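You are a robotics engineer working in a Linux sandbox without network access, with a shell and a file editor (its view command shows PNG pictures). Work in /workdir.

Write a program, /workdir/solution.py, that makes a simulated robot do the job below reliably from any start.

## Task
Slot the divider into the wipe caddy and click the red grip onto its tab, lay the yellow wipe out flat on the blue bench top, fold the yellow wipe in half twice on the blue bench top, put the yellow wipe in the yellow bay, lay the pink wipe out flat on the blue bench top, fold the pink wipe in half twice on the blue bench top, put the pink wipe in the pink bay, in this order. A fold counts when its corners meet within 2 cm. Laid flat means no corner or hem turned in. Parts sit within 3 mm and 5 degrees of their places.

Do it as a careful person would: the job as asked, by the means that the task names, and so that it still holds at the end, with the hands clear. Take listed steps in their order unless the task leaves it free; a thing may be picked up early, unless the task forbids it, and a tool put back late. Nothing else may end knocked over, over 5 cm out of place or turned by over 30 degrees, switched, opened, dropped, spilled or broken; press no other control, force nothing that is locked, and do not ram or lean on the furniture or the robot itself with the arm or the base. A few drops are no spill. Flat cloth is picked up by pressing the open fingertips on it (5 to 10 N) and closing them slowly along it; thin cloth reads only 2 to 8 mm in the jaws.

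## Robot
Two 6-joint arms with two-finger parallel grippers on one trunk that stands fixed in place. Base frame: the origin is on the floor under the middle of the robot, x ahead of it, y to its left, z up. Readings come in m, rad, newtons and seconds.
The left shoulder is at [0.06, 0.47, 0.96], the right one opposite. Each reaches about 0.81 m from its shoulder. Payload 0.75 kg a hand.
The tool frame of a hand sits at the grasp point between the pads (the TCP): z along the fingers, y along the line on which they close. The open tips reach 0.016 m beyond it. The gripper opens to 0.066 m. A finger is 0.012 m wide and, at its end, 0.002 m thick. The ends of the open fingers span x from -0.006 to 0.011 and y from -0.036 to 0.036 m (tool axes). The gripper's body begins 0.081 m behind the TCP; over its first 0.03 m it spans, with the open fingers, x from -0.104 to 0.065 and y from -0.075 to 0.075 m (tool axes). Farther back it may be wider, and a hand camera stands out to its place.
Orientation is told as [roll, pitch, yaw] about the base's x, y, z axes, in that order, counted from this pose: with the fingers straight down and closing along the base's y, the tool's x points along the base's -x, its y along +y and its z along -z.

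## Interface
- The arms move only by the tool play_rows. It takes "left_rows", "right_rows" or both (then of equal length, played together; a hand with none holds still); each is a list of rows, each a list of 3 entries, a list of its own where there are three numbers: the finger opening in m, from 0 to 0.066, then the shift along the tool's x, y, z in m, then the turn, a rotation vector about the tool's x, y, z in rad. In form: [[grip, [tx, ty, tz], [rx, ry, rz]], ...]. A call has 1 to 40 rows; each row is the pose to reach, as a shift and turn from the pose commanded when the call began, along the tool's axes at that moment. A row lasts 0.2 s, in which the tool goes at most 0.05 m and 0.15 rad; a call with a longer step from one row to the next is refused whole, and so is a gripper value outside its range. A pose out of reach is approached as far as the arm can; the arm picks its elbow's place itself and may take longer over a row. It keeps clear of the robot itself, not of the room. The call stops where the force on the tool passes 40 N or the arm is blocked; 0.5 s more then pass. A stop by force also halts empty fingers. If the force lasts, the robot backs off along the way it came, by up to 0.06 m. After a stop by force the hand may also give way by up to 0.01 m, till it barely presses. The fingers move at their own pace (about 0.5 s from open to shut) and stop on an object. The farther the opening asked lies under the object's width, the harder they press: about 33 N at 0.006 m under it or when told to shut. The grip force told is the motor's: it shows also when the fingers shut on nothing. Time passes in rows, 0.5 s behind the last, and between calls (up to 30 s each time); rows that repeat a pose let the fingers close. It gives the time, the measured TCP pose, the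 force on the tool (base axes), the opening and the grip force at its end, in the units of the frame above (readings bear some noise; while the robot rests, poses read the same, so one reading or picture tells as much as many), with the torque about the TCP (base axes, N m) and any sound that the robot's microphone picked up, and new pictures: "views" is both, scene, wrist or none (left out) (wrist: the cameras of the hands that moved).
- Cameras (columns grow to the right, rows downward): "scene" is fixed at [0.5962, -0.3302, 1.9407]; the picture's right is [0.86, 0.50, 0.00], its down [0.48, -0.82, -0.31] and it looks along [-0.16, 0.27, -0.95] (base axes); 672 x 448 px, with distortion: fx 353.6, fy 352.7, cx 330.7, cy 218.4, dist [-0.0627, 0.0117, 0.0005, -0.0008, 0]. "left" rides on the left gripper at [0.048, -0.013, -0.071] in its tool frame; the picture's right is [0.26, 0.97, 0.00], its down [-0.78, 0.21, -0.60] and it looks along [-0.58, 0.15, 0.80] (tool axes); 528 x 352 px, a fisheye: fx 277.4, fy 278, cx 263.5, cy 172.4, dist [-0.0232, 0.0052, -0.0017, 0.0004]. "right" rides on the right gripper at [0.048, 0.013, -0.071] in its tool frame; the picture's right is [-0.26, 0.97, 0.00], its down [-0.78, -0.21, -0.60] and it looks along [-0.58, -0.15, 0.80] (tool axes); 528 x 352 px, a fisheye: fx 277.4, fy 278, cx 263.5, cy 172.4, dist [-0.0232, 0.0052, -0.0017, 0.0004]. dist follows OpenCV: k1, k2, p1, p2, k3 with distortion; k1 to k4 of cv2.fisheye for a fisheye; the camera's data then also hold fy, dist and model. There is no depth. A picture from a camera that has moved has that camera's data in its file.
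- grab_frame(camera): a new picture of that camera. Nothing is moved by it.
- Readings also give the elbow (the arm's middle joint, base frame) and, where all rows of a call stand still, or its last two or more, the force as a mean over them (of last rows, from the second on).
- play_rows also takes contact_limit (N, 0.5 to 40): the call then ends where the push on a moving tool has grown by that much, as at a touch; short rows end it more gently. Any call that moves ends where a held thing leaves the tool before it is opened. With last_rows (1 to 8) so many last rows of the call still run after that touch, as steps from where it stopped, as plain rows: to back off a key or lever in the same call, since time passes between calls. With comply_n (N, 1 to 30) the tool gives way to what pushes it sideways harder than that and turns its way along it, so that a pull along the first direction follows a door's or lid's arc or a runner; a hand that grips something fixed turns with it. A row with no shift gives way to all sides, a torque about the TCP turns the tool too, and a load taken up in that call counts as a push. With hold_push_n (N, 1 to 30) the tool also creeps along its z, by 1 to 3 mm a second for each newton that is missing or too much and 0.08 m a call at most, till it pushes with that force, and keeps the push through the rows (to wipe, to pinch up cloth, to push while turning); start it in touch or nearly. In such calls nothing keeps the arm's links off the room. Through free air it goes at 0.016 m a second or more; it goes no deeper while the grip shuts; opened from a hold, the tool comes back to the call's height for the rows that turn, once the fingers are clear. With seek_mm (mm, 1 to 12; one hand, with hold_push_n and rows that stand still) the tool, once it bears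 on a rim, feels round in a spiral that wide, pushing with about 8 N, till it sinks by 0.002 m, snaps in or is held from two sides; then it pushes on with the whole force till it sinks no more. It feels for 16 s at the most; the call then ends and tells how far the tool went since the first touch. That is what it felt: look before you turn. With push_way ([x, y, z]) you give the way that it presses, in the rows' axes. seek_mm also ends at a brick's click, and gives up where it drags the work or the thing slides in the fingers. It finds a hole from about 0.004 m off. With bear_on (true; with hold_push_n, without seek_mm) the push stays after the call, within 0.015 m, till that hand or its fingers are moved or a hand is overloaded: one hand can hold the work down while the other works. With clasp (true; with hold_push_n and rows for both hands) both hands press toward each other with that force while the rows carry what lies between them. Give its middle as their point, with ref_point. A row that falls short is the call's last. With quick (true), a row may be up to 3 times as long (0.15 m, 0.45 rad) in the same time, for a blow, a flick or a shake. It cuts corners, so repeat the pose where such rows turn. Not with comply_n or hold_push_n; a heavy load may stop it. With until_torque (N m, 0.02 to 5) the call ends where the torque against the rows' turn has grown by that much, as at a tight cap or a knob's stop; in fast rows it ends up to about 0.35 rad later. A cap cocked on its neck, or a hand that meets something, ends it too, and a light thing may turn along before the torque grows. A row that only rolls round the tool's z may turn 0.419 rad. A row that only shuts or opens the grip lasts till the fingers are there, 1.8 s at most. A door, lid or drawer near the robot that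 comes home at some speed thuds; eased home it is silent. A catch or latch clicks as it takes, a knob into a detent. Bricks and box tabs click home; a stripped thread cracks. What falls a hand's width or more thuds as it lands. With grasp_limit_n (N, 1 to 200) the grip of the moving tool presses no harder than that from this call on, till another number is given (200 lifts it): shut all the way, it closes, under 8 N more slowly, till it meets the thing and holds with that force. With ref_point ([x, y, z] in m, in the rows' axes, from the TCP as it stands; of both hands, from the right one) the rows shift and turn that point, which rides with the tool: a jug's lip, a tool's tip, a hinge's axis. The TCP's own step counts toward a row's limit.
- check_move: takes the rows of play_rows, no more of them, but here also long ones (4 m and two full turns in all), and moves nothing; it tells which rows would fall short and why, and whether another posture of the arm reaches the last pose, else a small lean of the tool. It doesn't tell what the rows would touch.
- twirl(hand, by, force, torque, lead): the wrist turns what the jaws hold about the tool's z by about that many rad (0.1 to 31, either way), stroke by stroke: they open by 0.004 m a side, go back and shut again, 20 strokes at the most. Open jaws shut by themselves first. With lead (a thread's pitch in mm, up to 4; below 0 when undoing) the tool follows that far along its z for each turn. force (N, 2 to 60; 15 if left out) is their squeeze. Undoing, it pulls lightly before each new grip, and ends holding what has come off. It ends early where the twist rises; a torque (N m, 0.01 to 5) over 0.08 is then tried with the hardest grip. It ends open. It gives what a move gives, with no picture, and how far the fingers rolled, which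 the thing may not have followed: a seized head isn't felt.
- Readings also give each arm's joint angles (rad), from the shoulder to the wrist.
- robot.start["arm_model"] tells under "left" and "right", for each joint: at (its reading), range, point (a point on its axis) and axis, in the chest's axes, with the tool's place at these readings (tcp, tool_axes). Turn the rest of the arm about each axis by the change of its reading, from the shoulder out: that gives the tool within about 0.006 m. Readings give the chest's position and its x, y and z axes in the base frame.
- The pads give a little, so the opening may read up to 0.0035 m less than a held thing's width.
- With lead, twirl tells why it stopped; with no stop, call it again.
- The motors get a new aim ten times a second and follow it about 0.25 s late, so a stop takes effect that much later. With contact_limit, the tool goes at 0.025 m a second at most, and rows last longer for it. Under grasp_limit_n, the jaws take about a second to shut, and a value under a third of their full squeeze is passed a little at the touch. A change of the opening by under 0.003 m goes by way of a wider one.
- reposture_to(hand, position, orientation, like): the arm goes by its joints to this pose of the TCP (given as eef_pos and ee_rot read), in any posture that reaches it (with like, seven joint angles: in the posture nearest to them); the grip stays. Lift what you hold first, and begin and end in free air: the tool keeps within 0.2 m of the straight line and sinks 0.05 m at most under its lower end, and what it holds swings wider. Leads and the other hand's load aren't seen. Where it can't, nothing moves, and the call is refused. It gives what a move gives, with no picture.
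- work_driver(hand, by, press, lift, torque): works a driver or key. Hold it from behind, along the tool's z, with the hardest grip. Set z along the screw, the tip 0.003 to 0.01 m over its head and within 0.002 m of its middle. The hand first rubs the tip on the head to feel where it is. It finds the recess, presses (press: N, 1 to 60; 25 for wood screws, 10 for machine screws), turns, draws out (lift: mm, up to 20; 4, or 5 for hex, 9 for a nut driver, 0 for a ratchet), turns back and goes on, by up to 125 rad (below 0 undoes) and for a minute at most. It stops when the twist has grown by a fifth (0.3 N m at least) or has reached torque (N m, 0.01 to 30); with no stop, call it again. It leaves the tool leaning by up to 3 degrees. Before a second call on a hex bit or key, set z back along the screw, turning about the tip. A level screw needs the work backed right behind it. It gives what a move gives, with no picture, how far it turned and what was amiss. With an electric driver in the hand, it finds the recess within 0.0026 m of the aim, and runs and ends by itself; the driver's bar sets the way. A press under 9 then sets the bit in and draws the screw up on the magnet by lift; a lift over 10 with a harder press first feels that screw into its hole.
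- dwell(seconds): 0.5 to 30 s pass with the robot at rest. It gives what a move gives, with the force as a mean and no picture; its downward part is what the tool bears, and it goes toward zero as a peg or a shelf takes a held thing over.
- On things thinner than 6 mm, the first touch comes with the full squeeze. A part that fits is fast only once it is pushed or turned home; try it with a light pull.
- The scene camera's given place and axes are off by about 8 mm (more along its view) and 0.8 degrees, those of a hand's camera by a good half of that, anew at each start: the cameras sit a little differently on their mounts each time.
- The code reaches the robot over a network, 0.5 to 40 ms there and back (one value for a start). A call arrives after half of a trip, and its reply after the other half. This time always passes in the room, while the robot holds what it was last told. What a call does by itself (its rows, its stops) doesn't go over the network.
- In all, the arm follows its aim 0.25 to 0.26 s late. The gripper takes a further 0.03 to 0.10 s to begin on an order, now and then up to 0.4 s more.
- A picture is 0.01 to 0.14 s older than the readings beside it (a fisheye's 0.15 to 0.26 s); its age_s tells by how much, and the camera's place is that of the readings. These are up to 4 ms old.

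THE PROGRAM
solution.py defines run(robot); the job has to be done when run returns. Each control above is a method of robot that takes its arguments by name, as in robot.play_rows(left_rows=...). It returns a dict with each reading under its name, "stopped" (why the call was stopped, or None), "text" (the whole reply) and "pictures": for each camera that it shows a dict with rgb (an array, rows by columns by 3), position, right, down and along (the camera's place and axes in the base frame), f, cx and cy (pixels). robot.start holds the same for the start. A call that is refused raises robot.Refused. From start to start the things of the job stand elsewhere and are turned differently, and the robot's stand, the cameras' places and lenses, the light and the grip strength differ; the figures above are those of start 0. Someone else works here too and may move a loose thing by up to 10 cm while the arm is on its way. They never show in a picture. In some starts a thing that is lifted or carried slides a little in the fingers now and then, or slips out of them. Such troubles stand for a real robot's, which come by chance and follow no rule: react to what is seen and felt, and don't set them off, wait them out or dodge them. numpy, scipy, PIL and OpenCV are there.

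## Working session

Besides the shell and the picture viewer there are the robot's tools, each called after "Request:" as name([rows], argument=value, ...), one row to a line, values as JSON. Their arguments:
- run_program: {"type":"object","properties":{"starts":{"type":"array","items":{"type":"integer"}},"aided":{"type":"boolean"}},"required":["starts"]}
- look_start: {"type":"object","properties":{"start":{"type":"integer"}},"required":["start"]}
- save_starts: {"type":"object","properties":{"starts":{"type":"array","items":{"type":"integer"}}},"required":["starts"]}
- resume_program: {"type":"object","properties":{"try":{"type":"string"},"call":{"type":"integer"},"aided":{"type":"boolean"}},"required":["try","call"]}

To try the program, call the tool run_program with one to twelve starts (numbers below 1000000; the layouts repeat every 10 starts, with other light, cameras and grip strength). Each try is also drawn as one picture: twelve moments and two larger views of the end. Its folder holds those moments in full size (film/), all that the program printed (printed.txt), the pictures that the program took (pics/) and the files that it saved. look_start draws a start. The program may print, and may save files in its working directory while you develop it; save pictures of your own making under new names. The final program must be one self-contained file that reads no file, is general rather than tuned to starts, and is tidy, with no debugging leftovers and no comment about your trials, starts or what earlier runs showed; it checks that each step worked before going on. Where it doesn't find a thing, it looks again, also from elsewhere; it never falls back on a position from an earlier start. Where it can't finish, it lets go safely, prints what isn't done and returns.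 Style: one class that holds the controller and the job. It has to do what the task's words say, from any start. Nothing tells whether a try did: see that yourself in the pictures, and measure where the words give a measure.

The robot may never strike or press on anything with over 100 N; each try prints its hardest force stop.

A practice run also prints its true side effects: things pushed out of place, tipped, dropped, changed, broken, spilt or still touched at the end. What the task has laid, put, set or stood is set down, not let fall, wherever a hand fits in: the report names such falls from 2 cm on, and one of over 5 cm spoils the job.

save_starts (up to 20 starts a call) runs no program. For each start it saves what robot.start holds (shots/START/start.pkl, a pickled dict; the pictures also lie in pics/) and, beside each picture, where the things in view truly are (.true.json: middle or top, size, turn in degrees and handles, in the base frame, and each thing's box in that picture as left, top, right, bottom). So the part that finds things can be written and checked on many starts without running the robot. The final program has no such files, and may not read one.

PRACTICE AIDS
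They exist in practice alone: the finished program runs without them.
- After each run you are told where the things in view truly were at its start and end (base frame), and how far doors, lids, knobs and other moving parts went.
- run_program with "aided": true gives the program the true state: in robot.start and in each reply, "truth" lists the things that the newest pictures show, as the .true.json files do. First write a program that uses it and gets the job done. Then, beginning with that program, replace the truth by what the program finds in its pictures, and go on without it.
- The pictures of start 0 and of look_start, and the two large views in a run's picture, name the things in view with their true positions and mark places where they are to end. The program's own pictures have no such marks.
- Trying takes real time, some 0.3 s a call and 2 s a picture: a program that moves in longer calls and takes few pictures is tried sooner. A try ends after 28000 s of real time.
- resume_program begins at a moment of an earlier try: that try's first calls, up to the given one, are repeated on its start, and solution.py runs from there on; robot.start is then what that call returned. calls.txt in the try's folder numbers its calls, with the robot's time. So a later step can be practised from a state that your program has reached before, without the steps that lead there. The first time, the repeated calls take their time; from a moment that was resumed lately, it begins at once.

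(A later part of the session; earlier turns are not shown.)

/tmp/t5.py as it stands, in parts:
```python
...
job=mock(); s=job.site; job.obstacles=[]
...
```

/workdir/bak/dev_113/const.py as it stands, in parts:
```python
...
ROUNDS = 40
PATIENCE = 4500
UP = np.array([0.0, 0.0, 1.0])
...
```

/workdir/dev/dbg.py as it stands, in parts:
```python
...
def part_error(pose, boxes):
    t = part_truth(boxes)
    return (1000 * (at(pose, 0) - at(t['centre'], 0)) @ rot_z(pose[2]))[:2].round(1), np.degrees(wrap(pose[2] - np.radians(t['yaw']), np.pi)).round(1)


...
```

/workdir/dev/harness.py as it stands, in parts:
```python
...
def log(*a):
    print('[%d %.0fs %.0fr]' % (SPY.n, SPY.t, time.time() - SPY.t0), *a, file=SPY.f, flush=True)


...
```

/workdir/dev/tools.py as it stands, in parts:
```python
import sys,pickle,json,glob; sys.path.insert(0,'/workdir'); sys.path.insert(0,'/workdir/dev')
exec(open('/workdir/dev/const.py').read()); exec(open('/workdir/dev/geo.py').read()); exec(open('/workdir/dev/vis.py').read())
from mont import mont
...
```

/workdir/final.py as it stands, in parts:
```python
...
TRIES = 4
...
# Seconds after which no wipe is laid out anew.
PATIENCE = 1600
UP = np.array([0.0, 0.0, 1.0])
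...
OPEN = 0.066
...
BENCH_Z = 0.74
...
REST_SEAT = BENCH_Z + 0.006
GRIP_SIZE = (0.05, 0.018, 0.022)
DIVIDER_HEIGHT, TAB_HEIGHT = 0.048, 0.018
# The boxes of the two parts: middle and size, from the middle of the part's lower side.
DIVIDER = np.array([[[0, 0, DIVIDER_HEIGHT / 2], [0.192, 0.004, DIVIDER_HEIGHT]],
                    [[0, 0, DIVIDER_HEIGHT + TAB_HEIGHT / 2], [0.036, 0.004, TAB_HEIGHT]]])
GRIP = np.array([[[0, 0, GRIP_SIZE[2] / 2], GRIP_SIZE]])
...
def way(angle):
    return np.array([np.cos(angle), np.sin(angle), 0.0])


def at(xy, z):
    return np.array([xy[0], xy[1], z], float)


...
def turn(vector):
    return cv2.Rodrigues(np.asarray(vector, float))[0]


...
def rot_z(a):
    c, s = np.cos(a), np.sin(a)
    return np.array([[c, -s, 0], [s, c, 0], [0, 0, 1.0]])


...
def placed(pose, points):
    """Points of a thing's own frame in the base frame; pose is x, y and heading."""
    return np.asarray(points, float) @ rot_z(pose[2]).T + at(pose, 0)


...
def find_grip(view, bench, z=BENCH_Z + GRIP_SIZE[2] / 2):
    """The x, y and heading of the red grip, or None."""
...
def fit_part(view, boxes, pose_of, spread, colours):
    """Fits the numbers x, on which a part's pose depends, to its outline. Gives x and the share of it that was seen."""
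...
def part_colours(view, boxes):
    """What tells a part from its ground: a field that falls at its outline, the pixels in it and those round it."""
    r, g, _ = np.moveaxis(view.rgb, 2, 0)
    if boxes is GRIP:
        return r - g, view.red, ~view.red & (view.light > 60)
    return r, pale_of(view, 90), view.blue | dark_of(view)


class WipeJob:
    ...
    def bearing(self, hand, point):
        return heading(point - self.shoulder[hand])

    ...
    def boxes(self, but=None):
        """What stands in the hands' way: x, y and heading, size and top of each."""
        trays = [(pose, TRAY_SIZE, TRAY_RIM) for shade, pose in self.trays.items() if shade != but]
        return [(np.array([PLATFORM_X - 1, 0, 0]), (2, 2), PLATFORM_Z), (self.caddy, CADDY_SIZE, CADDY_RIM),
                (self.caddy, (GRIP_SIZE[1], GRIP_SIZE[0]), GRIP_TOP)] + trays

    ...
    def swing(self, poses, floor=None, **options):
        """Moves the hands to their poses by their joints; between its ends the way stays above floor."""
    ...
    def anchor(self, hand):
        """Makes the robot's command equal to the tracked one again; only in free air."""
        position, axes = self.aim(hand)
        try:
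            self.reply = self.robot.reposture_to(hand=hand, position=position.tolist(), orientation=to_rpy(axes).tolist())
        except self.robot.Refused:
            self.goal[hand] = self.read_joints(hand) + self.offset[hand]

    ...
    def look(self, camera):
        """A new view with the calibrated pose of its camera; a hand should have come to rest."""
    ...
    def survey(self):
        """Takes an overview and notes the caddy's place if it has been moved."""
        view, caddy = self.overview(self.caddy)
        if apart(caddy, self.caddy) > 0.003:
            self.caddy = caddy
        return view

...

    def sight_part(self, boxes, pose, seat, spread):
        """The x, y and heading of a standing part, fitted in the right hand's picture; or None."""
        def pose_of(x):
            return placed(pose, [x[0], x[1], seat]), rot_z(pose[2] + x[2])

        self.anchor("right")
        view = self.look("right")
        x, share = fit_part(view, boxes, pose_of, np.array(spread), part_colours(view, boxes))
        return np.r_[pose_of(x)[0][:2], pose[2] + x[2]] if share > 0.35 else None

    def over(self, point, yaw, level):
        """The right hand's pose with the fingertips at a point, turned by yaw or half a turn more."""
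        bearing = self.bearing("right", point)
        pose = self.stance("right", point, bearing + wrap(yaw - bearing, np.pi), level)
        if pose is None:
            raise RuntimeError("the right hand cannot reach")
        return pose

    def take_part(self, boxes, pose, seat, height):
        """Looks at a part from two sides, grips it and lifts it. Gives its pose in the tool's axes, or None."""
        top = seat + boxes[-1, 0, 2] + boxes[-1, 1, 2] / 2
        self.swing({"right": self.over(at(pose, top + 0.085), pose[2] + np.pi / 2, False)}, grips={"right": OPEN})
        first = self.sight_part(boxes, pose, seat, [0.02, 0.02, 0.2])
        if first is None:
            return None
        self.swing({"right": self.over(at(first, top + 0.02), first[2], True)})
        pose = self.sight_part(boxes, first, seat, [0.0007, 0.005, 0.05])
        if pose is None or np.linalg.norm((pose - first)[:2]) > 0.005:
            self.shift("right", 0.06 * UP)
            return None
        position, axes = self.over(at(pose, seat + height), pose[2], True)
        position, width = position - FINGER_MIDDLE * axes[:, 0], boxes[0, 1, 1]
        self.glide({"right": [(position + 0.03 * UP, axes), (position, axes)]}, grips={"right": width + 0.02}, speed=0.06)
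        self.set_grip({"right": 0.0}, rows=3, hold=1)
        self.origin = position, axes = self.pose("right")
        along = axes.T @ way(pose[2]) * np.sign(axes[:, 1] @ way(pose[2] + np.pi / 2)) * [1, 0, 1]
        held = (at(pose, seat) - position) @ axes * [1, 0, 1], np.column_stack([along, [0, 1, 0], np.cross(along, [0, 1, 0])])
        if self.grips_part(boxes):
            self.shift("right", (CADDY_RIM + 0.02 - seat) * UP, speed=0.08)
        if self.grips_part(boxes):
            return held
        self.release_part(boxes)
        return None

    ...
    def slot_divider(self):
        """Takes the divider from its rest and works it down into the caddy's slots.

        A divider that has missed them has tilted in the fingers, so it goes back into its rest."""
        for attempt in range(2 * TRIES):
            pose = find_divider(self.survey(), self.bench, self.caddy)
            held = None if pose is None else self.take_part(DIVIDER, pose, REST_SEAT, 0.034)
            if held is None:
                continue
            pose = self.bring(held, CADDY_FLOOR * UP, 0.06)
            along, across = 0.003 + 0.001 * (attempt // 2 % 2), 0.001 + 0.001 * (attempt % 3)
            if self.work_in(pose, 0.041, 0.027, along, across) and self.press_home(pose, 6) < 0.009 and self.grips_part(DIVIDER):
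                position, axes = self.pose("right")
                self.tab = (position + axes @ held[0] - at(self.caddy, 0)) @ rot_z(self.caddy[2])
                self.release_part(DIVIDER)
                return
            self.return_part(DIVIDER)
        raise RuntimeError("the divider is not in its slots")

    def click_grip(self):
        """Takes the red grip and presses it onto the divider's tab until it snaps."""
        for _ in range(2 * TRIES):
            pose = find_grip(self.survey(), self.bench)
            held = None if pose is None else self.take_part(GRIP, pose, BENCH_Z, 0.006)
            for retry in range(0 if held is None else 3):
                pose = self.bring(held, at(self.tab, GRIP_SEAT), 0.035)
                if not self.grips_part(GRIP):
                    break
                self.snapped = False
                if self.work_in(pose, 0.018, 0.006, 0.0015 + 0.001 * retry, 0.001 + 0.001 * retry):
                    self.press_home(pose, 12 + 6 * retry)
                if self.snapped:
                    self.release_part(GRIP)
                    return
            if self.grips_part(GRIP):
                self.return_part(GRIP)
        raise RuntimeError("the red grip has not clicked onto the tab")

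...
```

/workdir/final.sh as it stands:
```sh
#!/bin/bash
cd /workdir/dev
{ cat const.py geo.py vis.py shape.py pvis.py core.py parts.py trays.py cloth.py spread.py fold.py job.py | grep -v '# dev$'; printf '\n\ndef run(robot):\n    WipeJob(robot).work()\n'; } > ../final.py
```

View /tmp/sheet33.png

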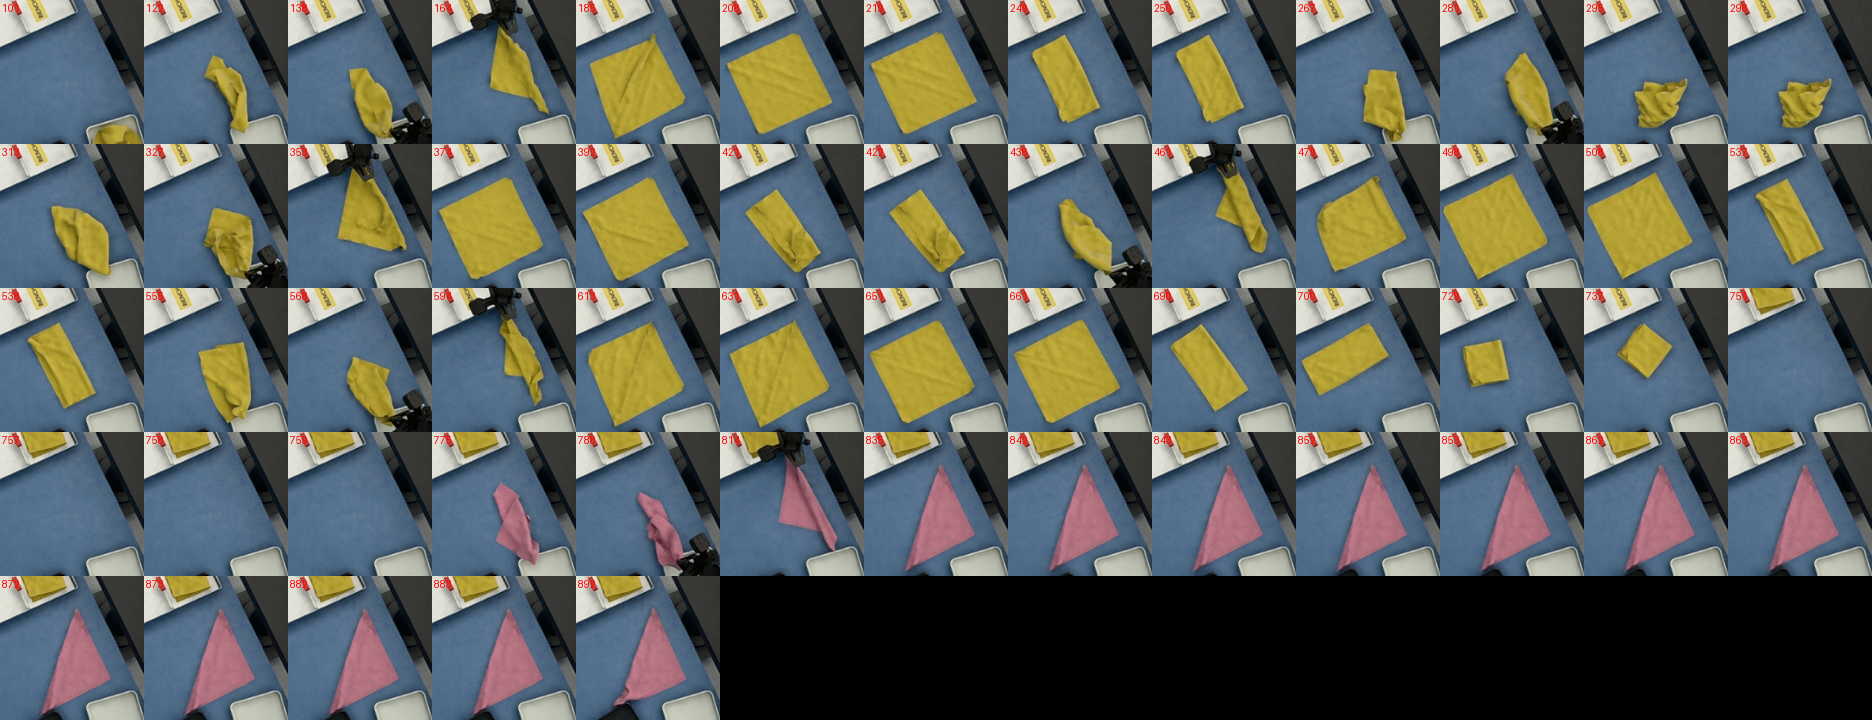

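View /tmp/sheet36.png

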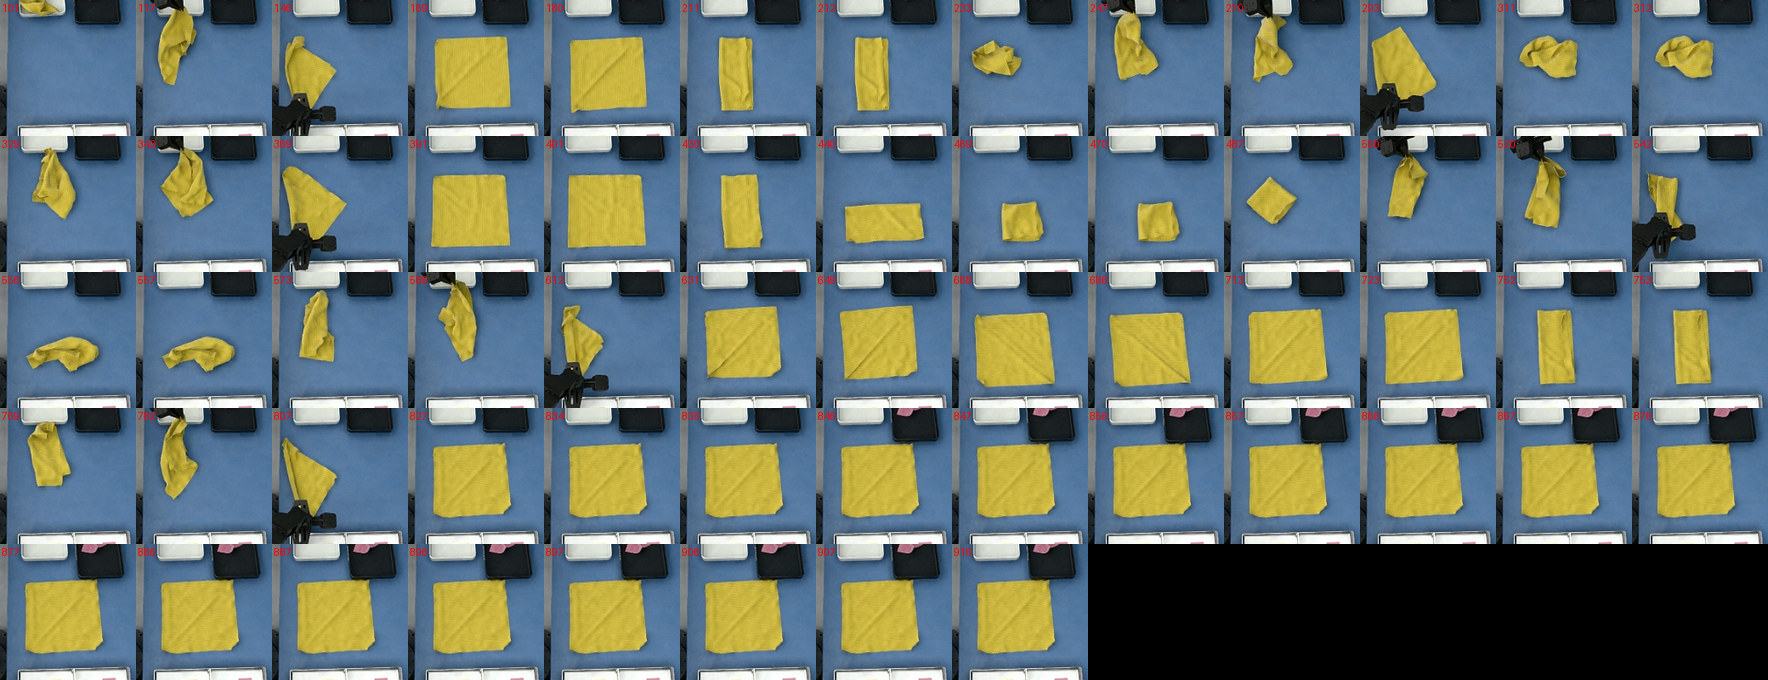

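View /tmp/sheet38.png

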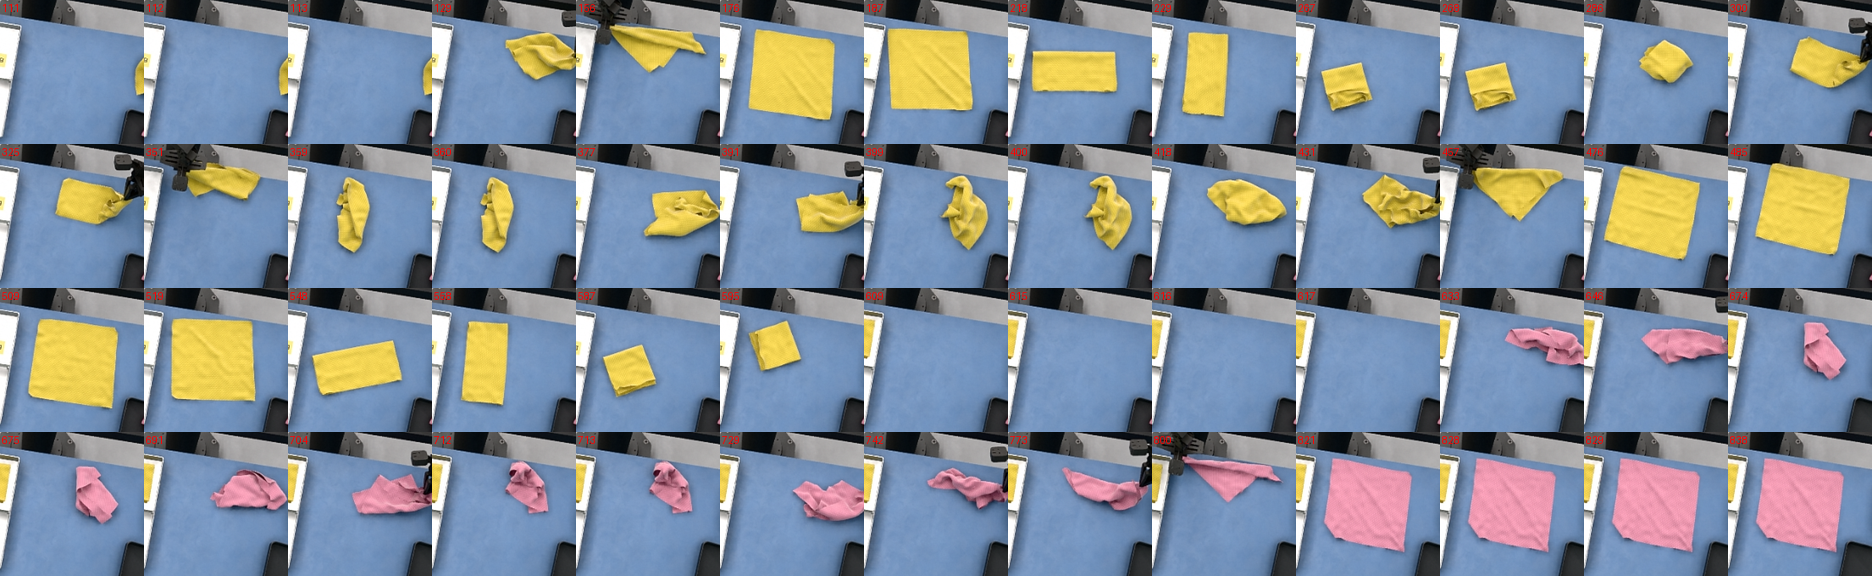

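```bash
cd /workdir; cat dev/fold.py | grep -v '# dev$'
```

```text
    # ------------------------------------------------------------ folding and stowing a wipe

    def take_hem(self, quad, kind):
        """Pinches the near edge of the wipe beside both corners. Gives how far inside it each hand holds it."""
        near, across = {"right": 0, "left": 3}, unit(quad.corners[3] - quad.corners[0])
        back = heading(across) + np.pi / 2

        def beside(hand, corner, style):
            return self.pinch_pose(hand, corner - SIDE[hand] * kind.asides[hand] * across, back, back - SIDE[hand] * np.pi / 2,
                                   style, kind.leans[hand])

        def plan(hands, style):
            return {hand: beside(hand, self.sight_corner(self.look(hand), quad.corners[near[hand]], way(back), SIDE[hand] * across),
                                 style) for hand in hands}, dict.fromkeys(hands, back)

        self.hover({hand: beside(hand, quad.corners[near[hand]], kind.styles[0]) for hand in HANDS})
        return self.nip(HANDS, plan, kind.styles, kind.least)[1]

    def lower_length(self, view, far, ahead):
        """The length of the layer that lies under a flap, from a point of its far edge to the fold; or None."""
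        back = border_from(view, getattr(view, self.colour), at(far - 0.15 * ahead, BENCH_Z + 0.01), -ahead,
                           np.arange(-0.03, 0.03, 0.002), 0.03)
        return back and 0.15 + back

    def fold(self, quad, kind):
        """Lays the near edge of the wipe on the far one, which the hands' cameras keep in sight, and sweeps it flat."""
        def spot(hand, short, z, outward=0.0):
            along = unit(goals["left"] - goals["right"])
            aside = (1 - outward) * (kind.asides[hand] - 0.0015) + outward * 0.013 + (tucks[hand] - tucks[OTHER[hand]]) / 2
            return at(goals[hand], BENCH_Z + z) - SIDE[hand] * aside * along - short * np.cross(along, UP)

        def lay(marks):
            spin = rot_z(heading(goals["left"] - goals["right"]) - heading(across))
            self.lead({hand: [spot(hand, *mark) for mark in marks[hand]] for hand in HANDS},
                      {hand: spin @ axes[hand] for hand in HANDS}, speed=0.08, hold=2)

        def follow():
            views = {hand: self.look(hand) for hand in HANDS}
            for hand in HANDS:
                with suppress(RuntimeError):
                    goals[hand] = self.sight_corner(views[hand], goals[hand], ahead, SIDE[hand] * across)
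            return views

        across = unit(quad.corners[3] - quad.corners[0])
        ahead = np.cross(across, UP)
        # The tip of a far corner that looks blunt lies inside the outline; the flap is aimed at that tip.
        tucks = dict(zip(("right", "left"), np.clip(2 * (quad.gaps[1:3] - 0.006), 0, kind.tuck)))
        bites = {hand: inset - kind.spare + tucks[hand] for hand, inset in self.take_hem(quad, kind).items()}
        axes = {hand: self.target(hand)[1] for hand in HANDS}
        flap, retreat = WIPE / 2 - kind.styles[0][0], min(min(self.tip(hand)[0] for hand in HANDS) - NEAREST, 0.035)
        tops = {hand: at(self.tip(hand), BENCH_Z + flap + 0.012) - retreat * ahead for hand in HANDS}
        self.lead({hand: [tops[hand]] for hand in HANDS}, axes, hold=2)
        goals = {hand: tops[hand] + (WIPE / 2 + 0.5 * flap) * ahead + SIDE[hand] * kind.asides[hand] * across for hand in HANDS}
        follow()
        lay(dict.fromkeys(HANDS, [(WIPE / 2 - 0.05 * flap, 0.96 * flap), (WIPE / 2 - 0.45 * flap, 0.72 * flap)]))
        follow()
        lay({hand: [(bites[hand] + 0.02, 0.046)] for hand in HANDS})
        # The longer the lower layer still is, the farther the flap has to be drawn.
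        for hand, view in follow().items():
            length = self.lower_length(view, spot(hand, 0.0, 0.0) - 0.025 * SIDE[hand] * across, ahead)
            bites[hand] -= 0.0 if length is None else np.clip(length - 0.141 - 0.0025 * kind.layers, -0.02, 0.01)
        lay({hand: [(bites[hand], 0.022)] for hand in HANDS})
        follow()
        self.open_toward(dict.fromkeys(HANDS, heading(ahead)), 0.03)
        level = kind.layers * WIPE_THICKNESS
        routes = {hand: [self.leaning(hand, tip, axes[hand]) for tip in [self.tip(hand) + 0.038 * UP]
                         + [spot(hand, short, level + z, outward) for short, outward, z in SWEEP]] for hand in HANDS}
        self.glide({hand: route[:2] for hand, route in routes.items()}, speed=0.1)
        self.glide({hand: route[2:3] for hand, route in routes.items()}, grips=dict.fromkeys(HANDS, 0.0), speed=0.08, hold=1)
        self.glide({hand: route[3:] for hand, route in routes.items()}, speed=0.05, hold=1)
        self.glide({hand: [(route[-1][0] - 0.005 * UP, route[-1][1])] for hand, route in routes.items()},
                   pushes=dict.fromkeys(HANDS, SLIDE_PUSH), hold=2)
        self.rise(*HANDS)
        self.facing = heading(ahead) - np.pi / 4

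    def fold_over(self, quad):
        self.fold(quad, FIRST_FOLD)

    def slide(self, routes, width):
        """Sets the fingertips down on the folded wipe and slides it over the bench, through lists of poses."""
        if not all(map(all, routes.values())):
            raise RuntimeError("the wipe is out of reach")
        self.hover({hand: route[0] for hand, route in routes.items()}, grip=width)
        for part, push in ((slice(1), 2.0), (slice(1), SLIDE_PUSH), (slice(1, None), SLIDE_PUSH)):
            if self.glide({hand: route[part] for hand, route in routes.items()}, speed=0.07, pushes=dict.fromkeys(routes, push), hold=1):
                raise RuntimeError("the move was stopped")
        self.rise(*routes)

    def lies_halved(self, strip, slack=0.0):
        """Whether the outline is so near to half a wipe that its corners must meet."""
        return any(measures(strip, *size, 0.012 + slack, 0.011 + slack, 0.006 + slack) for size in ((WIPE / 2, WIPE), (WIPE, WIPE / 2)))

    def turn_strip(self, strip):
        """Turns the wipe that is folded once so that it runs away from the robot, its hems toward the caddy.

        Gives whether that was needed."""
        centre, side = at(strip.corners.mean(0), BENCH_Z + 0.002), np.argmax(strip.sides)
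        length = wrap(heading(strip.corners[side] - strip.corners[side - 3]) - np.pi / 4, np.pi) + np.pi / 4
        goal = np.array([self.site[0] + 0.01 + WIPE / 2, np.clip(0, self.wall + 0.14, self.wall + 0.18), centre[2]])
        if abs(length) < 0.25 and np.linalg.norm(centre - goal) < 0.035:
            return False
        routes = {hand: [] for hand in HANDS}
        for t, hand in product(np.linspace(0, 1, 9), HANDS):
            angle = (1 - t) * length
            middle = between([centre, [goal[0], self.wall + 0.18, goal[2]], goal], np.interp(t, [0, 0.4, 0.6, 1], [0, 1, 1, 2]))
            routes[hand].append(self.stance(hand, middle + SIDE[hand] * 0.1 * way(angle), angle - SIDE[hand] * np.pi / 2, least=0.2))
        self.slide(routes, 0.0)
        return True

    def fold_again(self, strip):
        if not self.turn_strip(strip):
            self.fold(strip, SECOND_FOLD)

    def lies_quartered(self, pack, slack=0.0):
        """Whether the pack's outline is so small that its layers must lie on one another."""
        return measures(pack, WIPE / 2, WIPE / 2, 0.012 + slack, 0.007 + slack, 0.006 + slack)

    def turn_pack(self, pack):
        """Slides and turns the pack, with open fingers on it, so that its open corner points at the right hand.

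        Gives whether that was needed."""
        centre, out = at(pack.corners.mean(0), BENCH_Z + 0.006), corner_toward(pack, self.facing)[1]
        goal, spin = [self.site[0] + 0.10, self.wall + 0.135, centre[2]], wrap(-1.9 - out)
        if abs(spin) < 0.4 and np.linalg.norm(centre - goal) < 0.03:
            return False
        options, shares = [], np.linspace(0, 1, 9)
        for hand, lead in product(HANDS, (0.0, 0.3, -0.3)):
            yaws = self.bearing(hand, goal) + (shares - 0.5) * spin + lead
            route = [self.stance(hand, spot, yaw, True) for spot, yaw in zip(between([centre, goal], shares), yaws)]
            if all(pose is not None and self.clearance({hand: pose}) > 0.01 for pose in route):
                options.append((max(axes[2, 2] for _, axes in route), hand, route))
        if not options:
            raise RuntimeError("the wipe is out of reach")
        _, hand, route = min(options, key=lambda option: option[0])
        self.slide({hand: route}, OPEN)
        self.facing = out + spin
        return True

    def bay_route(self):
        """The heading of the bay's diagonal that the right hand follows best, toward the divider, and the way along it."""
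        middle, options = placed(self.caddy, [BAY_X[self.colour], 0, BENCH_Z]), []
        for side in (-1, 1):
            out = self.caddy[2] + heading([-np.sign(BAY_X[self.colour]), side])
            route = [middle + (0.1 - SQUEEZE_DEPTH - short) * way(out) + z * UP for short, z in INTO_BAY]
            with suppress(RuntimeError):
                leans = [self.leaning("right", tip, attitude(out + np.pi))[1][2, 2] for tip in route]
                options.append((max(leans) + 0.25 * side, out, route))
        if not options:
            raise RuntimeError("the bay is out of reach")
        return min(options, key=lambda option: option[0])[1:]

    def stow(self, pack):
        """Lifts the pack by its open corner, which keeps the layers together, and lays it across its bay."""
        if self.turn_pack(pack):
            return
        corner, out = corner_toward(pack, self.facing)
        final, route = self.bay_route()
        self.hover({"right": self.squeeze_pose(corner, out, SQUEEZE_DEPTH)}, 0.035)
        self.squeeze(corner, out, SQUEEZE_DEPTH, OPEN)
        tip, axes = self.tip("right"), {"right": attitude(final + np.pi)}
        self.lead({"right": [at(tip - back * way(out), BENCH_Z + z) for back, z in ((0, 0.045), (0.08, 0.16), (0.12, 0.27))]},
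                  {"right": attitude(out + np.pi)})
        self.lead({"right": route[:1]}, axes, speed=0.12, hold=4)
        self.lead({"right": route[1:]}, axes, speed=0.08, hold=1)
        self.set_grip({"right": 0.022}, rows=3, hold=2)
        self.rise("right", by=0.008 * way(final))
        self.facing = final
        self.pat_pack()

    def pat_pack(self):
        """Presses down the open corner of the pack in its bay, coming down on it from inside."""
        pack = self.wipe_shape()
        if measures(pack, WIPE / 2, WIPE / 2):
            route = [self.touch_pose("right", *corner_toward(pack, self.facing), inset, z) for inset, z in PAT]
            if all(route):
                self.hover({"right": route[0]}, 0.01, 0.0, False)
                self.glide({"right": route[:-1]}, speed=0.06)
                self.glide({"right": route[-1:]}, speed=0.05, pushes={"right": SLIDE_PUSH}, hold=1)
                self.rise("right")

    def lies_in_bay(self, pack):
        bay = np.r_[placed(self.caddy, [BAY_X[self.colour], 0, 0])[:2], self.caddy[2]]
        return measures(pack, WIPE / 2, WIPE / 2, 0.016) and outside(bay, BAY_SIZE, pack.corners).max() < 0.003
```

```bash
cd /workdir; sed -n 31,35p dev/geo.py; python3 - <<'E'
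p='dev/parts.py'; s=open(p).read()
a=s.index('    def sight_part'); b=s.index('    def over(')
s=s[:a]+'''    def sight_part(self, boxes, pose, seat, spread):
        """The x, y and heading of a standing part, fitted in the right hand's picture; or None.

        Where the divider does not fit upright, it is taken to lean in its rest."""
        def fit(lean):
            def pose_of(x):
                return placed(pose, [x[0], x[1], seat]), rot_z(pose[2] + x[2]) @ turn(np.array([lean, 0.0, 0.0]))

            x, share = fit_part(view, boxes, pose_of, np.array(spread), part_colours(view, boxes))
            position, axes = pose_of(x)
            log('sight_part', lean, (1000 * x).round(1), 'share %.2f' % share, 'truth err', part_error(np.r_[position[:2], pose[2] + x[2]], boxes))  # dev
            return share, np.r_[(position + 0.01 * axes[:, 2])[:2], pose[2] + x[2]]

        self.anchor("right")
        view = self.look("right")
        fits = [fit(0.0)]
        if boxes is DIVIDER and fits[0][0] < 0.48:
            fits += [fit(lean) for lean in DIVIDER_LEANS]
        share, found = max(fits, key=lambda pair: pair[0])
        return found if share > 0.35 else None

'''+s[b:]
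s=s.replace('''    def take_part(self, boxes, pose, seat, height):
        """Looks at a part from two sides, grips it and lifts it. Gives its pose in the tool's axes, or None."""
        top = seat + boxes[-1, 0, 2] + boxes[-1, 1, 2] / 2
        self.swing({"right": self.over(at(pose, top + 0.085), pose[2] + np.pi / 2, False)}, grips={"right": OPEN})
''','''    def take_part(self, boxes, pose, seat, height, attempt):
        """Looks at a part from two sides, grips it and lifts it. Gives its pose in the tool's axes, or None.

        Each attempt begins with a look from another place."""
        top = seat + boxes[-1, 0, 2] + boxes[-1, 1, 2] / 2
        spot = at(pose, top + 0.085) - 0.012 * (attempt % TRIES) * way(self.bearing("right", at(pose, top)))
        self.swing({"right": self.over(spot, pose[2] + np.pi / 2, False)}, grips={"right": OPEN})
''')
s=s.replace("self.take_part(DIVIDER, pose, REST_SEAT, 0.034)","self.take_part(DIVIDER, pose, REST_SEAT, 0.034, attempt)")
s=s.replace('''        for _ in range(2 * TRIES):
            pose = find_grip(self.survey(), self.bench)
            held = None if pose is None else self.take_part(GRIP, pose, BENCH_Z, 0.006)''','''        for attempt in range(2 * TRIES):
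            pose = find_grip(self.survey(), self.bench)
            held = None if pose is None else self.take_part(GRIP, pose, BENCH_Z, 0.006, attempt)''')
open(p,'w').write(s)
p='dev/const.py'; s=open(p).read()
s=s.replace("DIVIDER_HEIGHT, TAB_HEIGHT = 0.048, 0.018\n","DIVIDER_HEIGHT, TAB_HEIGHT = 0.048, 0.018\nDIVIDER_LEANS = (-0.12, -0.08, -0.04, 0.04, 0.08, 0.12)\n")
s=s.replace("PATIENCE = 1600","PATIENCE = 4500")
open(p,'w').write(s)
E
grep -n "take_part" dev/{core,parts,trays,cloth,spread,fold,job}.py; grep -n "def bearing" -A4 dev/core.py; grep -n "def way" -A3 dev/geo.py
cat > cmd.txt <<'E'
job.cap = 640
try:
    for step in (job.prepare, job.slot_divider, job.click_grip):
        step()
except RuntimeError as e:
    log('NOT DONE', e)
E
./final.sh; cp final.py bak/final_115.py; ./b.sh; grep -n "on_plane" solution.py; timeout 200 python3 /tmp/t5.py 2>&1 | tail -8
```

```text
def turn(vector):
    return cv2.Rodrigues(np.asarray(vector, float))[0]


def turn_of(matrix):
dev/parts.py:33:    def take_part(self, boxes, pose, seat, height, attempt):
dev/parts.py:128:            held = None if pose is None else self.take_part(DIVIDER, pose, REST_SEAT, 0.034, attempt)
dev/parts.py:146:            held = None if pose is None else self.take_part(GRIP, pose, BENCH_Z, 0.006, attempt)
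93:    def bearing(self, hand, point):
94-        return heading(point - self.shoulder[hand])
95-
96-    def tip(self, hand):
97-        """Where the fingertips were last sent."""
18:def way(angle):
19-    return np.array([np.cos(angle), np.sin(angle), 0.0])
20-
21-
CAUGHT right 0.002
--- stow 51
True
down {'right': ([-5.7, -1.1, -11.7], np.float64(0.14))}
pinched [0.002]
[ 0.6093 -0.1995  0.807 ] True
--- grab 18
--- release 15
```

Request:
run_program(starts=[30,31,34,37], aided=true)

```text
start 30: the program ran to its end; ended at 132 s after 70 calls; force stops 0; side effects: none; picture: runs/115_start30/film.png
truly, at the start (base frame, m): divider middle [0.617, -0.428, 0.779], turned -16.0 degrees; red grip middle [0.433, -0.501, 0.751], turned -13.0 degrees; yellow wipe middle [0.337, 0.4, 0.765], its own corners [[0.321, 0.513, 0.741], [0.325, 0.408, 0.745], [0.435, 0.328, 0.754], [0.25, 0.416, 0.775]], 28% lying open; blue bench top top [0.51, 0.05, 0.74], turned -90.0 degrees; yellow bay top [0.355, -0.25, 0.744], turned -90.0 degrees; pink wipe middle [0.569, 0.405, 0.762], its own corners [[0.605, 0.476, 0.745], [0.536, 0.431, 0.745], [0.515, 0.291, 0.777], [0.682, 0.417, 0.745]], 27% lying open; pink bay top [0.555, -0.25, 0.744], turned -90.0 degrees; white wash tray middle [0.346, 0.354, 0.752], turned -92.0 degrees; divider rest middle [0.617, -0.428, 0.752], turned -16.0 degrees
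truly, at the end (base frame, m): divider middle [0.455, -0.249, 0.777], turned 90.0 degrees; red grip middle [0.455, -0.249, 0.807], turned 90.0 degrees; yellow wipe middle [0.337, 0.4, 0.765], its own corners [[0.321, 0.513, 0.741], [0.325, 0.408, 0.745], [0.435, 0.328, 0.754], [0.25, 0.416, 0.775]], 28% lying open; blue bench top top [0.51, 0.05, 0.74], turned -90.0 degrees; yellow bay top [0.355, -0.25, 0.744], turned -90.0 degrees; pink wipe middle [0.569, 0.405, 0.762], its own corners [[0.605, 0.476, 0.745], [0.536, 0.431, 0.745], [0.515, 0.291, 0.777], [0.682, 0.417, 0.745]], 27% lying open; pink bay top [0.555, -0.25, 0.744], turned -90.0 degrees; wipe caddy middle [0.455, -0.25, 0.76], turned -90.0 degrees; divider rest middle [0.617, -0.428, 0.752], turned -16.0 degrees; white wash tray middle [0.346, 0.354, 0.752], turned -92.0 degrees

start 31: the program ran to its end; ended at 224 s after 110 calls; force stops 0; side effects: none; picture: runs/115_start31/film.png
truly, at the start (base frame, m): divider middle [0.542, -0.451, 0.779], turned 6.0 degrees; red grip middle [0.417, -0.503, 0.751], turned -1.0 degrees; yellow wipe middle [0.339, 0.402, 0.763], its own corners [[0.313, 0.513, 0.745], [0.333, 0.418, 0.745], [0.443, 0.306, 0.77], [0.256, 0.418, 0.745]], 28% lying open; blue bench top top [0.51, 0.05, 0.74], turned -90.0 degrees; yellow bay top [0.355, -0.25, 0.744], turned -90.0 degrees; pink wipe middle [0.567, 0.41, 0.758], its own corners [[0.59, 0.487, 0.741], [0.525, 0.414, 0.741], [0.534, 0.271, 0.744], [0.683, 0.458, 0.741]], 32% lying open; pink bay top [0.555, -0.25, 0.744], turned -90.0 degrees; wipe caddy middle [0.455, -0.25, 0.76], turned -90.0 degrees; black wash tray middle [0.498, 0.059, 0.752], turned -142.0 degrees; white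 wash tray middle [0.343, 0.409, 0.752], turned -81.0 degrees
truly, at the end (base frame, m): divider middle [0.455, -0.251, 0.777], turned 90.0 degrees; red grip middle [0.455, -0.251, 0.807], turned 90.0 degrees; yellow wipe middle [0.339, 0.402, 0.763], its own corners [[0.313, 0.513, 0.745], [0.333, 0.418, 0.745], [0.443, 0.306, 0.77], [0.256, 0.418, 0.745]], 28% lying open; blue bench top top [0.51, 0.05, 0.74], turned -90.0 degrees; yellow bay top [0.355, -0.25, 0.744], turned -90.0 degrees; pink wipe middle [0.567, 0.41, 0.758], its own corners [[0.59, 0.487, 0.741], [0.525, 0.414, 0.741], [0.534, 0.271, 0.744], [0.683, 0.458, 0.741]], 32% lying open; pink bay top [0.555, -0.25, 0.744], turned -90.0 degrees; wipe caddy middle [0.455, -0.25, 0.76], turned -90.0 degrees; divider rest middle [0.543, -0.448, 0.752], turned 7.0 degrees; black wash tray middle [0.498, 0.059, 0.752], turned -142.0 degrees; white wash tray middle [0.343, 0.409, 0.752], turned -81.0 degrees

start 34: the program ran to its end; ended at 133 s after 71 calls; force stops 0; side effects: none; picture: runs/115_start34/film.png
truly, at the start (base frame, m): divider middle [0.583, -0.476, 0.779], turned 24.0 degrees; red grip middle [0.46, -0.543, 0.751], turned 81.0 degrees; yellow wipe middle [0.291, 0.361, 0.766], its own corners [[0.277, 0.479, 0.746], [0.281, 0.367, 0.745], [0.388, 0.265, 0.748], [0.232, 0.394, 0.745]], 19% lying open; blue bench top top [0.46, 0.0, 0.74], turned -90.0 degrees; yellow bay top [0.305, -0.3, 0.744], turned -90.0 degrees; pink wipe middle [0.518, 0.361, 0.763], its own corners [[0.546, 0.45, 0.747], [0.479, 0.368, 0.745], [0.459, 0.247, 0.767], [0.62, 0.361, 0.752]], 26% lying open; pink bay top [0.505, -0.3, 0.744], turned -90.0 degrees; wipe caddy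 middle [0.405, -0.3, 0.76], turned -90.0 degrees; black wash tray middle [0.54, 0.304, 0.752], turned -78.0 degrees; white wash tray middle [0.296, 0.408, 0.752], turned -92.0 degrees
truly, at the end (base frame, m): divider middle [0.404, -0.3, 0.777], turned 90.0 degrees; red grip middle [0.404, -0.3, 0.807], turned -90.0 degrees; yellow wipe middle [0.291, 0.361, 0.766], its own corners [[0.277, 0.479, 0.746], [0.281, 0.367, 0.745], [0.388, 0.265, 0.748], [0.232, 0.394, 0.745]], 19% lying open; blue bench top top [0.46, 0.0, 0.74], turned -90.0 degrees; yellow bay top [0.305, -0.3, 0.744], turned -90.0 degrees; pink wipe middle [0.518, 0.361, 0.763], its own corners [[0.546, 0.45, 0.747], [0.479, 0.368, 0.745], [0.459, 0.247, 0.767], [0.62, 0.361, 0.752]], 26% lying open; pink bay top [0.505, -0.3, 0.744], turned -90.0 degrees; wipe caddy middle [0.405, -0.3, 0.76], turned -90.0 degrees; divider rest middle [0.583, -0.476, 0.752], turned 24.0 degrees; white wash tray middle [0.296, 0.408, 0.752], turned -92.0 degrees

start 37: the program ran to its end; ended at 126 s after 70 calls; force stops 0; side effects: none; picture: runs/115_start37/film.png
truly, at the start (base frame, m): divider middle [0.628, -0.429, 0.779], turned 9.0 degrees; red grip middle [0.444, -0.522, 0.751], turned 74.0 degrees; yellow wipe middle [0.341, 0.409, 0.764], its own corners [[0.316, 0.518, 0.745], [0.33, 0.421, 0.745], [0.439, 0.32, 0.774], [0.283, 0.446, 0.745]], 21% lying open; blue bench top top [0.51, 0.05, 0.74], turned -90.0 degrees; yellow bay top [0.355, -0.25, 0.744], turned -90.0 degrees; pink wipe middle [0.558, 0.413, 0.764], its own corners [[0.588, 0.489, 0.741], [0.534, 0.406, 0.741], [0.537, 0.286, 0.741], [0.667, 0.435, 0.759]], 24% lying open; pink bay top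 [0.555, -0.25, 0.744], turned -90.0 degrees; white wash tray middle [0.35, 0.426, 0.752], turned -85.0 degrees; divider rest middle [0.628, -0.429, 0.752], turned 9.0 degrees
truly, at the end (base frame, m): divider middle [0.455, -0.25, 0.777], turned 90.0 degrees; red grip middle [0.455, -0.25, 0.807], turned 90.0 degrees; yellow wipe middle [0.341, 0.409, 0.764], its own corners [[0.316, 0.518, 0.745], [0.33, 0.421, 0.745], [0.439, 0.32, 0.774], [0.283, 0.446, 0.745]], 21% lying open; blue bench top top [0.51, 0.05, 0.74], turned -90.0 degrees; yellow bay top [0.355, -0.25, 0.744], turned -90.0 degrees; pink wipe middle [0.558, 0.413, 0.764], its own corners [[0.588, 0.489, 0.741], [0.534, 0.406, 0.741], [0.537, 0.286, 0.741], [0.667, 0.435, 0.759]], 24% lying open; pink bay top [0.555, -0.25, 0.744], turned -90.0 degrees; wipe caddy middle [0.455, -0.25, 0.76], turned -90.0 degrees; divider rest middle [0.628, -0.427, 0.752], turned 9.0 degrees; white wash tray middle [0.35, 0.426, 0.752], turned -85.0 degrees
```

```bash
cd /workdir; cp solution.py bak/devbuild_115.py; cp final.py solution.py; for r in runs/115_start*; do echo $r; cat $r/log.txt | grep -E "sight_part|home |worked|taken|above|NOT DONE|top" | cut -c1-170; done
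```

```text
runs/115_start30
[29 64s 81r] sight_part 0.0 [10.9 -3.  18.6] share 0.53 truth err (array([-3.1,  0.6]), np.float64(0.7))
[32 68s 85r] sight_part 0.0 [-0.5  0.1  1.3] share 0.56 truth err (array([-3.6,  0.7]), np.float64(0.8))
[35 73s 91r] taken 0.0031
[40 80s 101r] above [0.454, -0.248, 0.831] 90.0 1 [0.797, 0.866] tool err [-1.4  0.1 -4.1] 0.0031
[42 89s 110r] worked -0.0001
[45 92s 115r] home 0.0009407580111107094
[52 103s 127r] sight_part 0.0 [-1.8  2.5 50.7] share 0.91 truth err (array([ 0.7, -0. ]), np.float64(0.9))
[55 107s 133r] sight_part 0.0 [ -0.1   0.2 -23. ] share 0.62 truth err (array([0.6, 0.2]), np.float64(-0.4))
[58 112s 139r] taken 0.017
[63 118s 150r] above [0.456, -0.249, 0.84] 90.0 0 [0.828, 0.851] tool err [ 0.2  0.2 -0.9] 0.017
[65 127s 159r] worked -0.0013
[68 130s 165r] home 0.0010962096012619993
runs/115_start31
[29 64s 86r] sight_part 0.0 [-5.3 -2.1  9.7] share 0.56 truth err (array([1.2, 1.5]), np.float64(0.1))
[32 68s 91r] sight_part 0.0 [-0.2  0.3  0.3] share 0.53 truth err (array([1. , 1.8]), np.float64(0.1))
[35 73s 95r] taken 0.0032
[40 79s 105r] above [0.455, -0.25, 0.826] 90.0 0 [0.793, 0.859] tool err [-0.1 -0.6 -4.1] 0.0032
[42 87s 115r] worked 0.0
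[45 91s 120r] home 0.009940537495414348
[49 105s 141r] worked 0.0096
[51 114s 153r] worked 0.0095
[53 122s 168r] worked 0.0097
[55 131s 181r] worked 0.0097
[62 143s 202r] sight_part 0.0 [-4.5 -2.3 -4.6] share 0.24 truth err (array([ 0.5, -0.6]), np.float64(0.0))
[62 143s 202r] sight_part -0.12 [-4.6 -4.8 -4.4] share 0.60 truth err (array([ 0.4, -3. ]), np.float64(0.1))
[62 143s 202r] sight_part -0.08 [-4.6 -3.4 -4.3] share 0.75 truth err (array([ 0.4, -1.7]), np.float64(0.1))
[62 143s 202r] sight_part -0.04 [-4.6 -1.7 -4.5] share 0.44 truth err (array([0.4, 0. ]), np.float64(0.0))
[62 143s 202r] sight_part 0.04 [-6.3  0.3 17.2] share 0.17 truth err (array([-1.2,  2. ]), np.float64(1.3))
[62 143s 202r] sight_part 0.08 [-5.9  2.4 19.7] share 0.16 truth err (array([-0.7,  4.2]), np.float64(1.4))
[62 143s 202r] sight_part 0.12 [-4.3  6.2 -4.9] share 0.28 truth err (array([0.7, 7.9]), np.float64(0.0))
[65 147s 208r] sight_part 0.0 [-0.1  3.2 -5.9] share 0.40 truth err (array([0.3, 2.3]), np.float64(-0.3))
[65 147s 208r] sight_part -0.12 [ 0.1 -2.   1.3] share 0.33 truth err (array([ 0.5, -2.8]), np.float64(0.1))
[65 147s 208r] sight_part -0.08 [-0.6 -0.4 -3.6] share 0.61 truth err (array([-0.2, -1.3]), np.float64(-0.1))
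[65 147s 208r] sight_part -0.04 [-0.6  1.7 -2.6] share 0.56 truth err (array([-0.2,  0.8]), np.float64(-0.1))
[65 147s 208r] sight_part 0.04 [-0.5  5.1 -6.2] share 0.29 truth err (array([-0.1,  4.3]), np.float64(-0.3))
[65 147s 208r] sight_part 0.08 [-0.2  7.  -4.7] share 0.25 truth err (array([0.2, 6.2]), np.float64(-0.2))
[65 147s 208r] sight_part 0.12 [-0.6  8.9 -4.4] share 0.28 truth err (array([-0.2,  8.1]), np.float64(-0.2))
[68 152s 213r] taken 0.003
[73 158s 221r] above [0.455, -0.25, 0.833] 90.0 0 [0.799, 0.866] tool err [ 0.  -0.9 -4.2] 0.003
[75 167s 229r] worked -0.0008
[78 170s 233r] home 4.732374424143426e-05
[85 183s 243r] sight_part 0.0 [-0.7  2.2  1. ] share 1.00 truth err (array([-0.9, -0.9]), np.float64(0.2))
[88 187s 247r] sight_part 0.0 [-0.5 -0.4 -6.9] share 0.88 truth err (array([-1.4, -1.4]), np.float64(-0.2))
[91 192s 251r] taken 0.017
[96 199s 260r] above [0.455, -0.252, 0.842] 90.0 1 [0.831, 0.853] tool err [ 0.3 -0.1 -0.2] 0.017
[98 208s 271r] worked 0.0058
[103 210s 278r] above [0.455, -0.25, 0.839] 90.0 1 [0.828, 0.851] tool err [ 0.5  1.3 -2.4] 0.017
[105 219s 288r] worked -0.0013
[108 222s 291r] home -0.00040253290997660507
runs/115_start34
[29 64s 108r] sight_part 0.0 [-4.7  0.5 -3.9] share 0.58 truth err (array([-7.3, -0.5]), np.float64(-0.6))
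[32 68s 113r] sight_part 0.0 [ 0.3  0.7 -0.1] share 0.56 truth err (array([-7. ,  0.2]), np.float64(-0.6))
[35 73s 118r] taken 0.0027
[40 77s 127r] above [0.407, -0.302, 0.837] 90.0 0 [0.803, 0.87] tool err [ 1.8 -0.5 -0.9] 0.0027
[42 85s 138r] worked 0.0008
[45 89s 143r] home -0.0008220906617767421
[52 99s 153r] sight_part 0.0 [ 0.8 -0.  30.2] share 0.97 truth err (array([-3.2,  6.2]), np.float64(-0.7))
[55 103s 164r] sight_part 0.0 [-0.5  1.5 -7.2] share 0.56 truth err (array([-3.8,  7.7]), np.float64(-1.1))
[58 108s 168r] taken 0.0172
[64 120s 186r] above [0.407, -0.302, 0.842] -90.0 0 [0.831, 0.853] tool err [ 1.1 -1.  -0.6] 0.0172
[66 128s 198r] worked 0.0008
[69 131s 203r] home -0.000622343839844941
runs/115_start37
[29 63s 88r] sight_part 0.0 [  3.7  -1.7 -24. ] share 0.52 truth err (array([-2.1,  2. ]), np.float64(-0.2))
[32 67s 93r] sight_part 0.0 [-0.4 -0.4  1.8] share 0.60 truth err (array([-2.6,  1.6]), np.float64(-0.1))
[35 72s 99r] taken 0.003
[40 78s 107r] above [0.455, -0.249, 0.832] 90.0 0 [0.798, 0.865] tool err [-0.3 -1.  -4. ] 0.003
[42 86s 117r] worked -0.0004
[45 89s 122r] home 0.0006581602543935805
[52 100s 134r] sight_part 0.0 [-0.5 -2.1  0.3] share 0.97 truth err (array([0.2, 0.3]), np.float64(0.3))
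[55 104s 139r] sight_part 0.0 [ 0.   0.6 -2.3] share 0.88 truth err (array([0.2, 1. ]), np.float64(0.2))
[58 108s 144r] taken 0.0173
[63 113s 151r] above [0.456, -0.251, 0.839] 90.0 0 [0.828, 0.85] tool err [ 0.2 -0.3 -2.1] 0.0173
[65 121s 163r] worked -0.0008
[68 124s 168r] home 0.00022236509227013812
```

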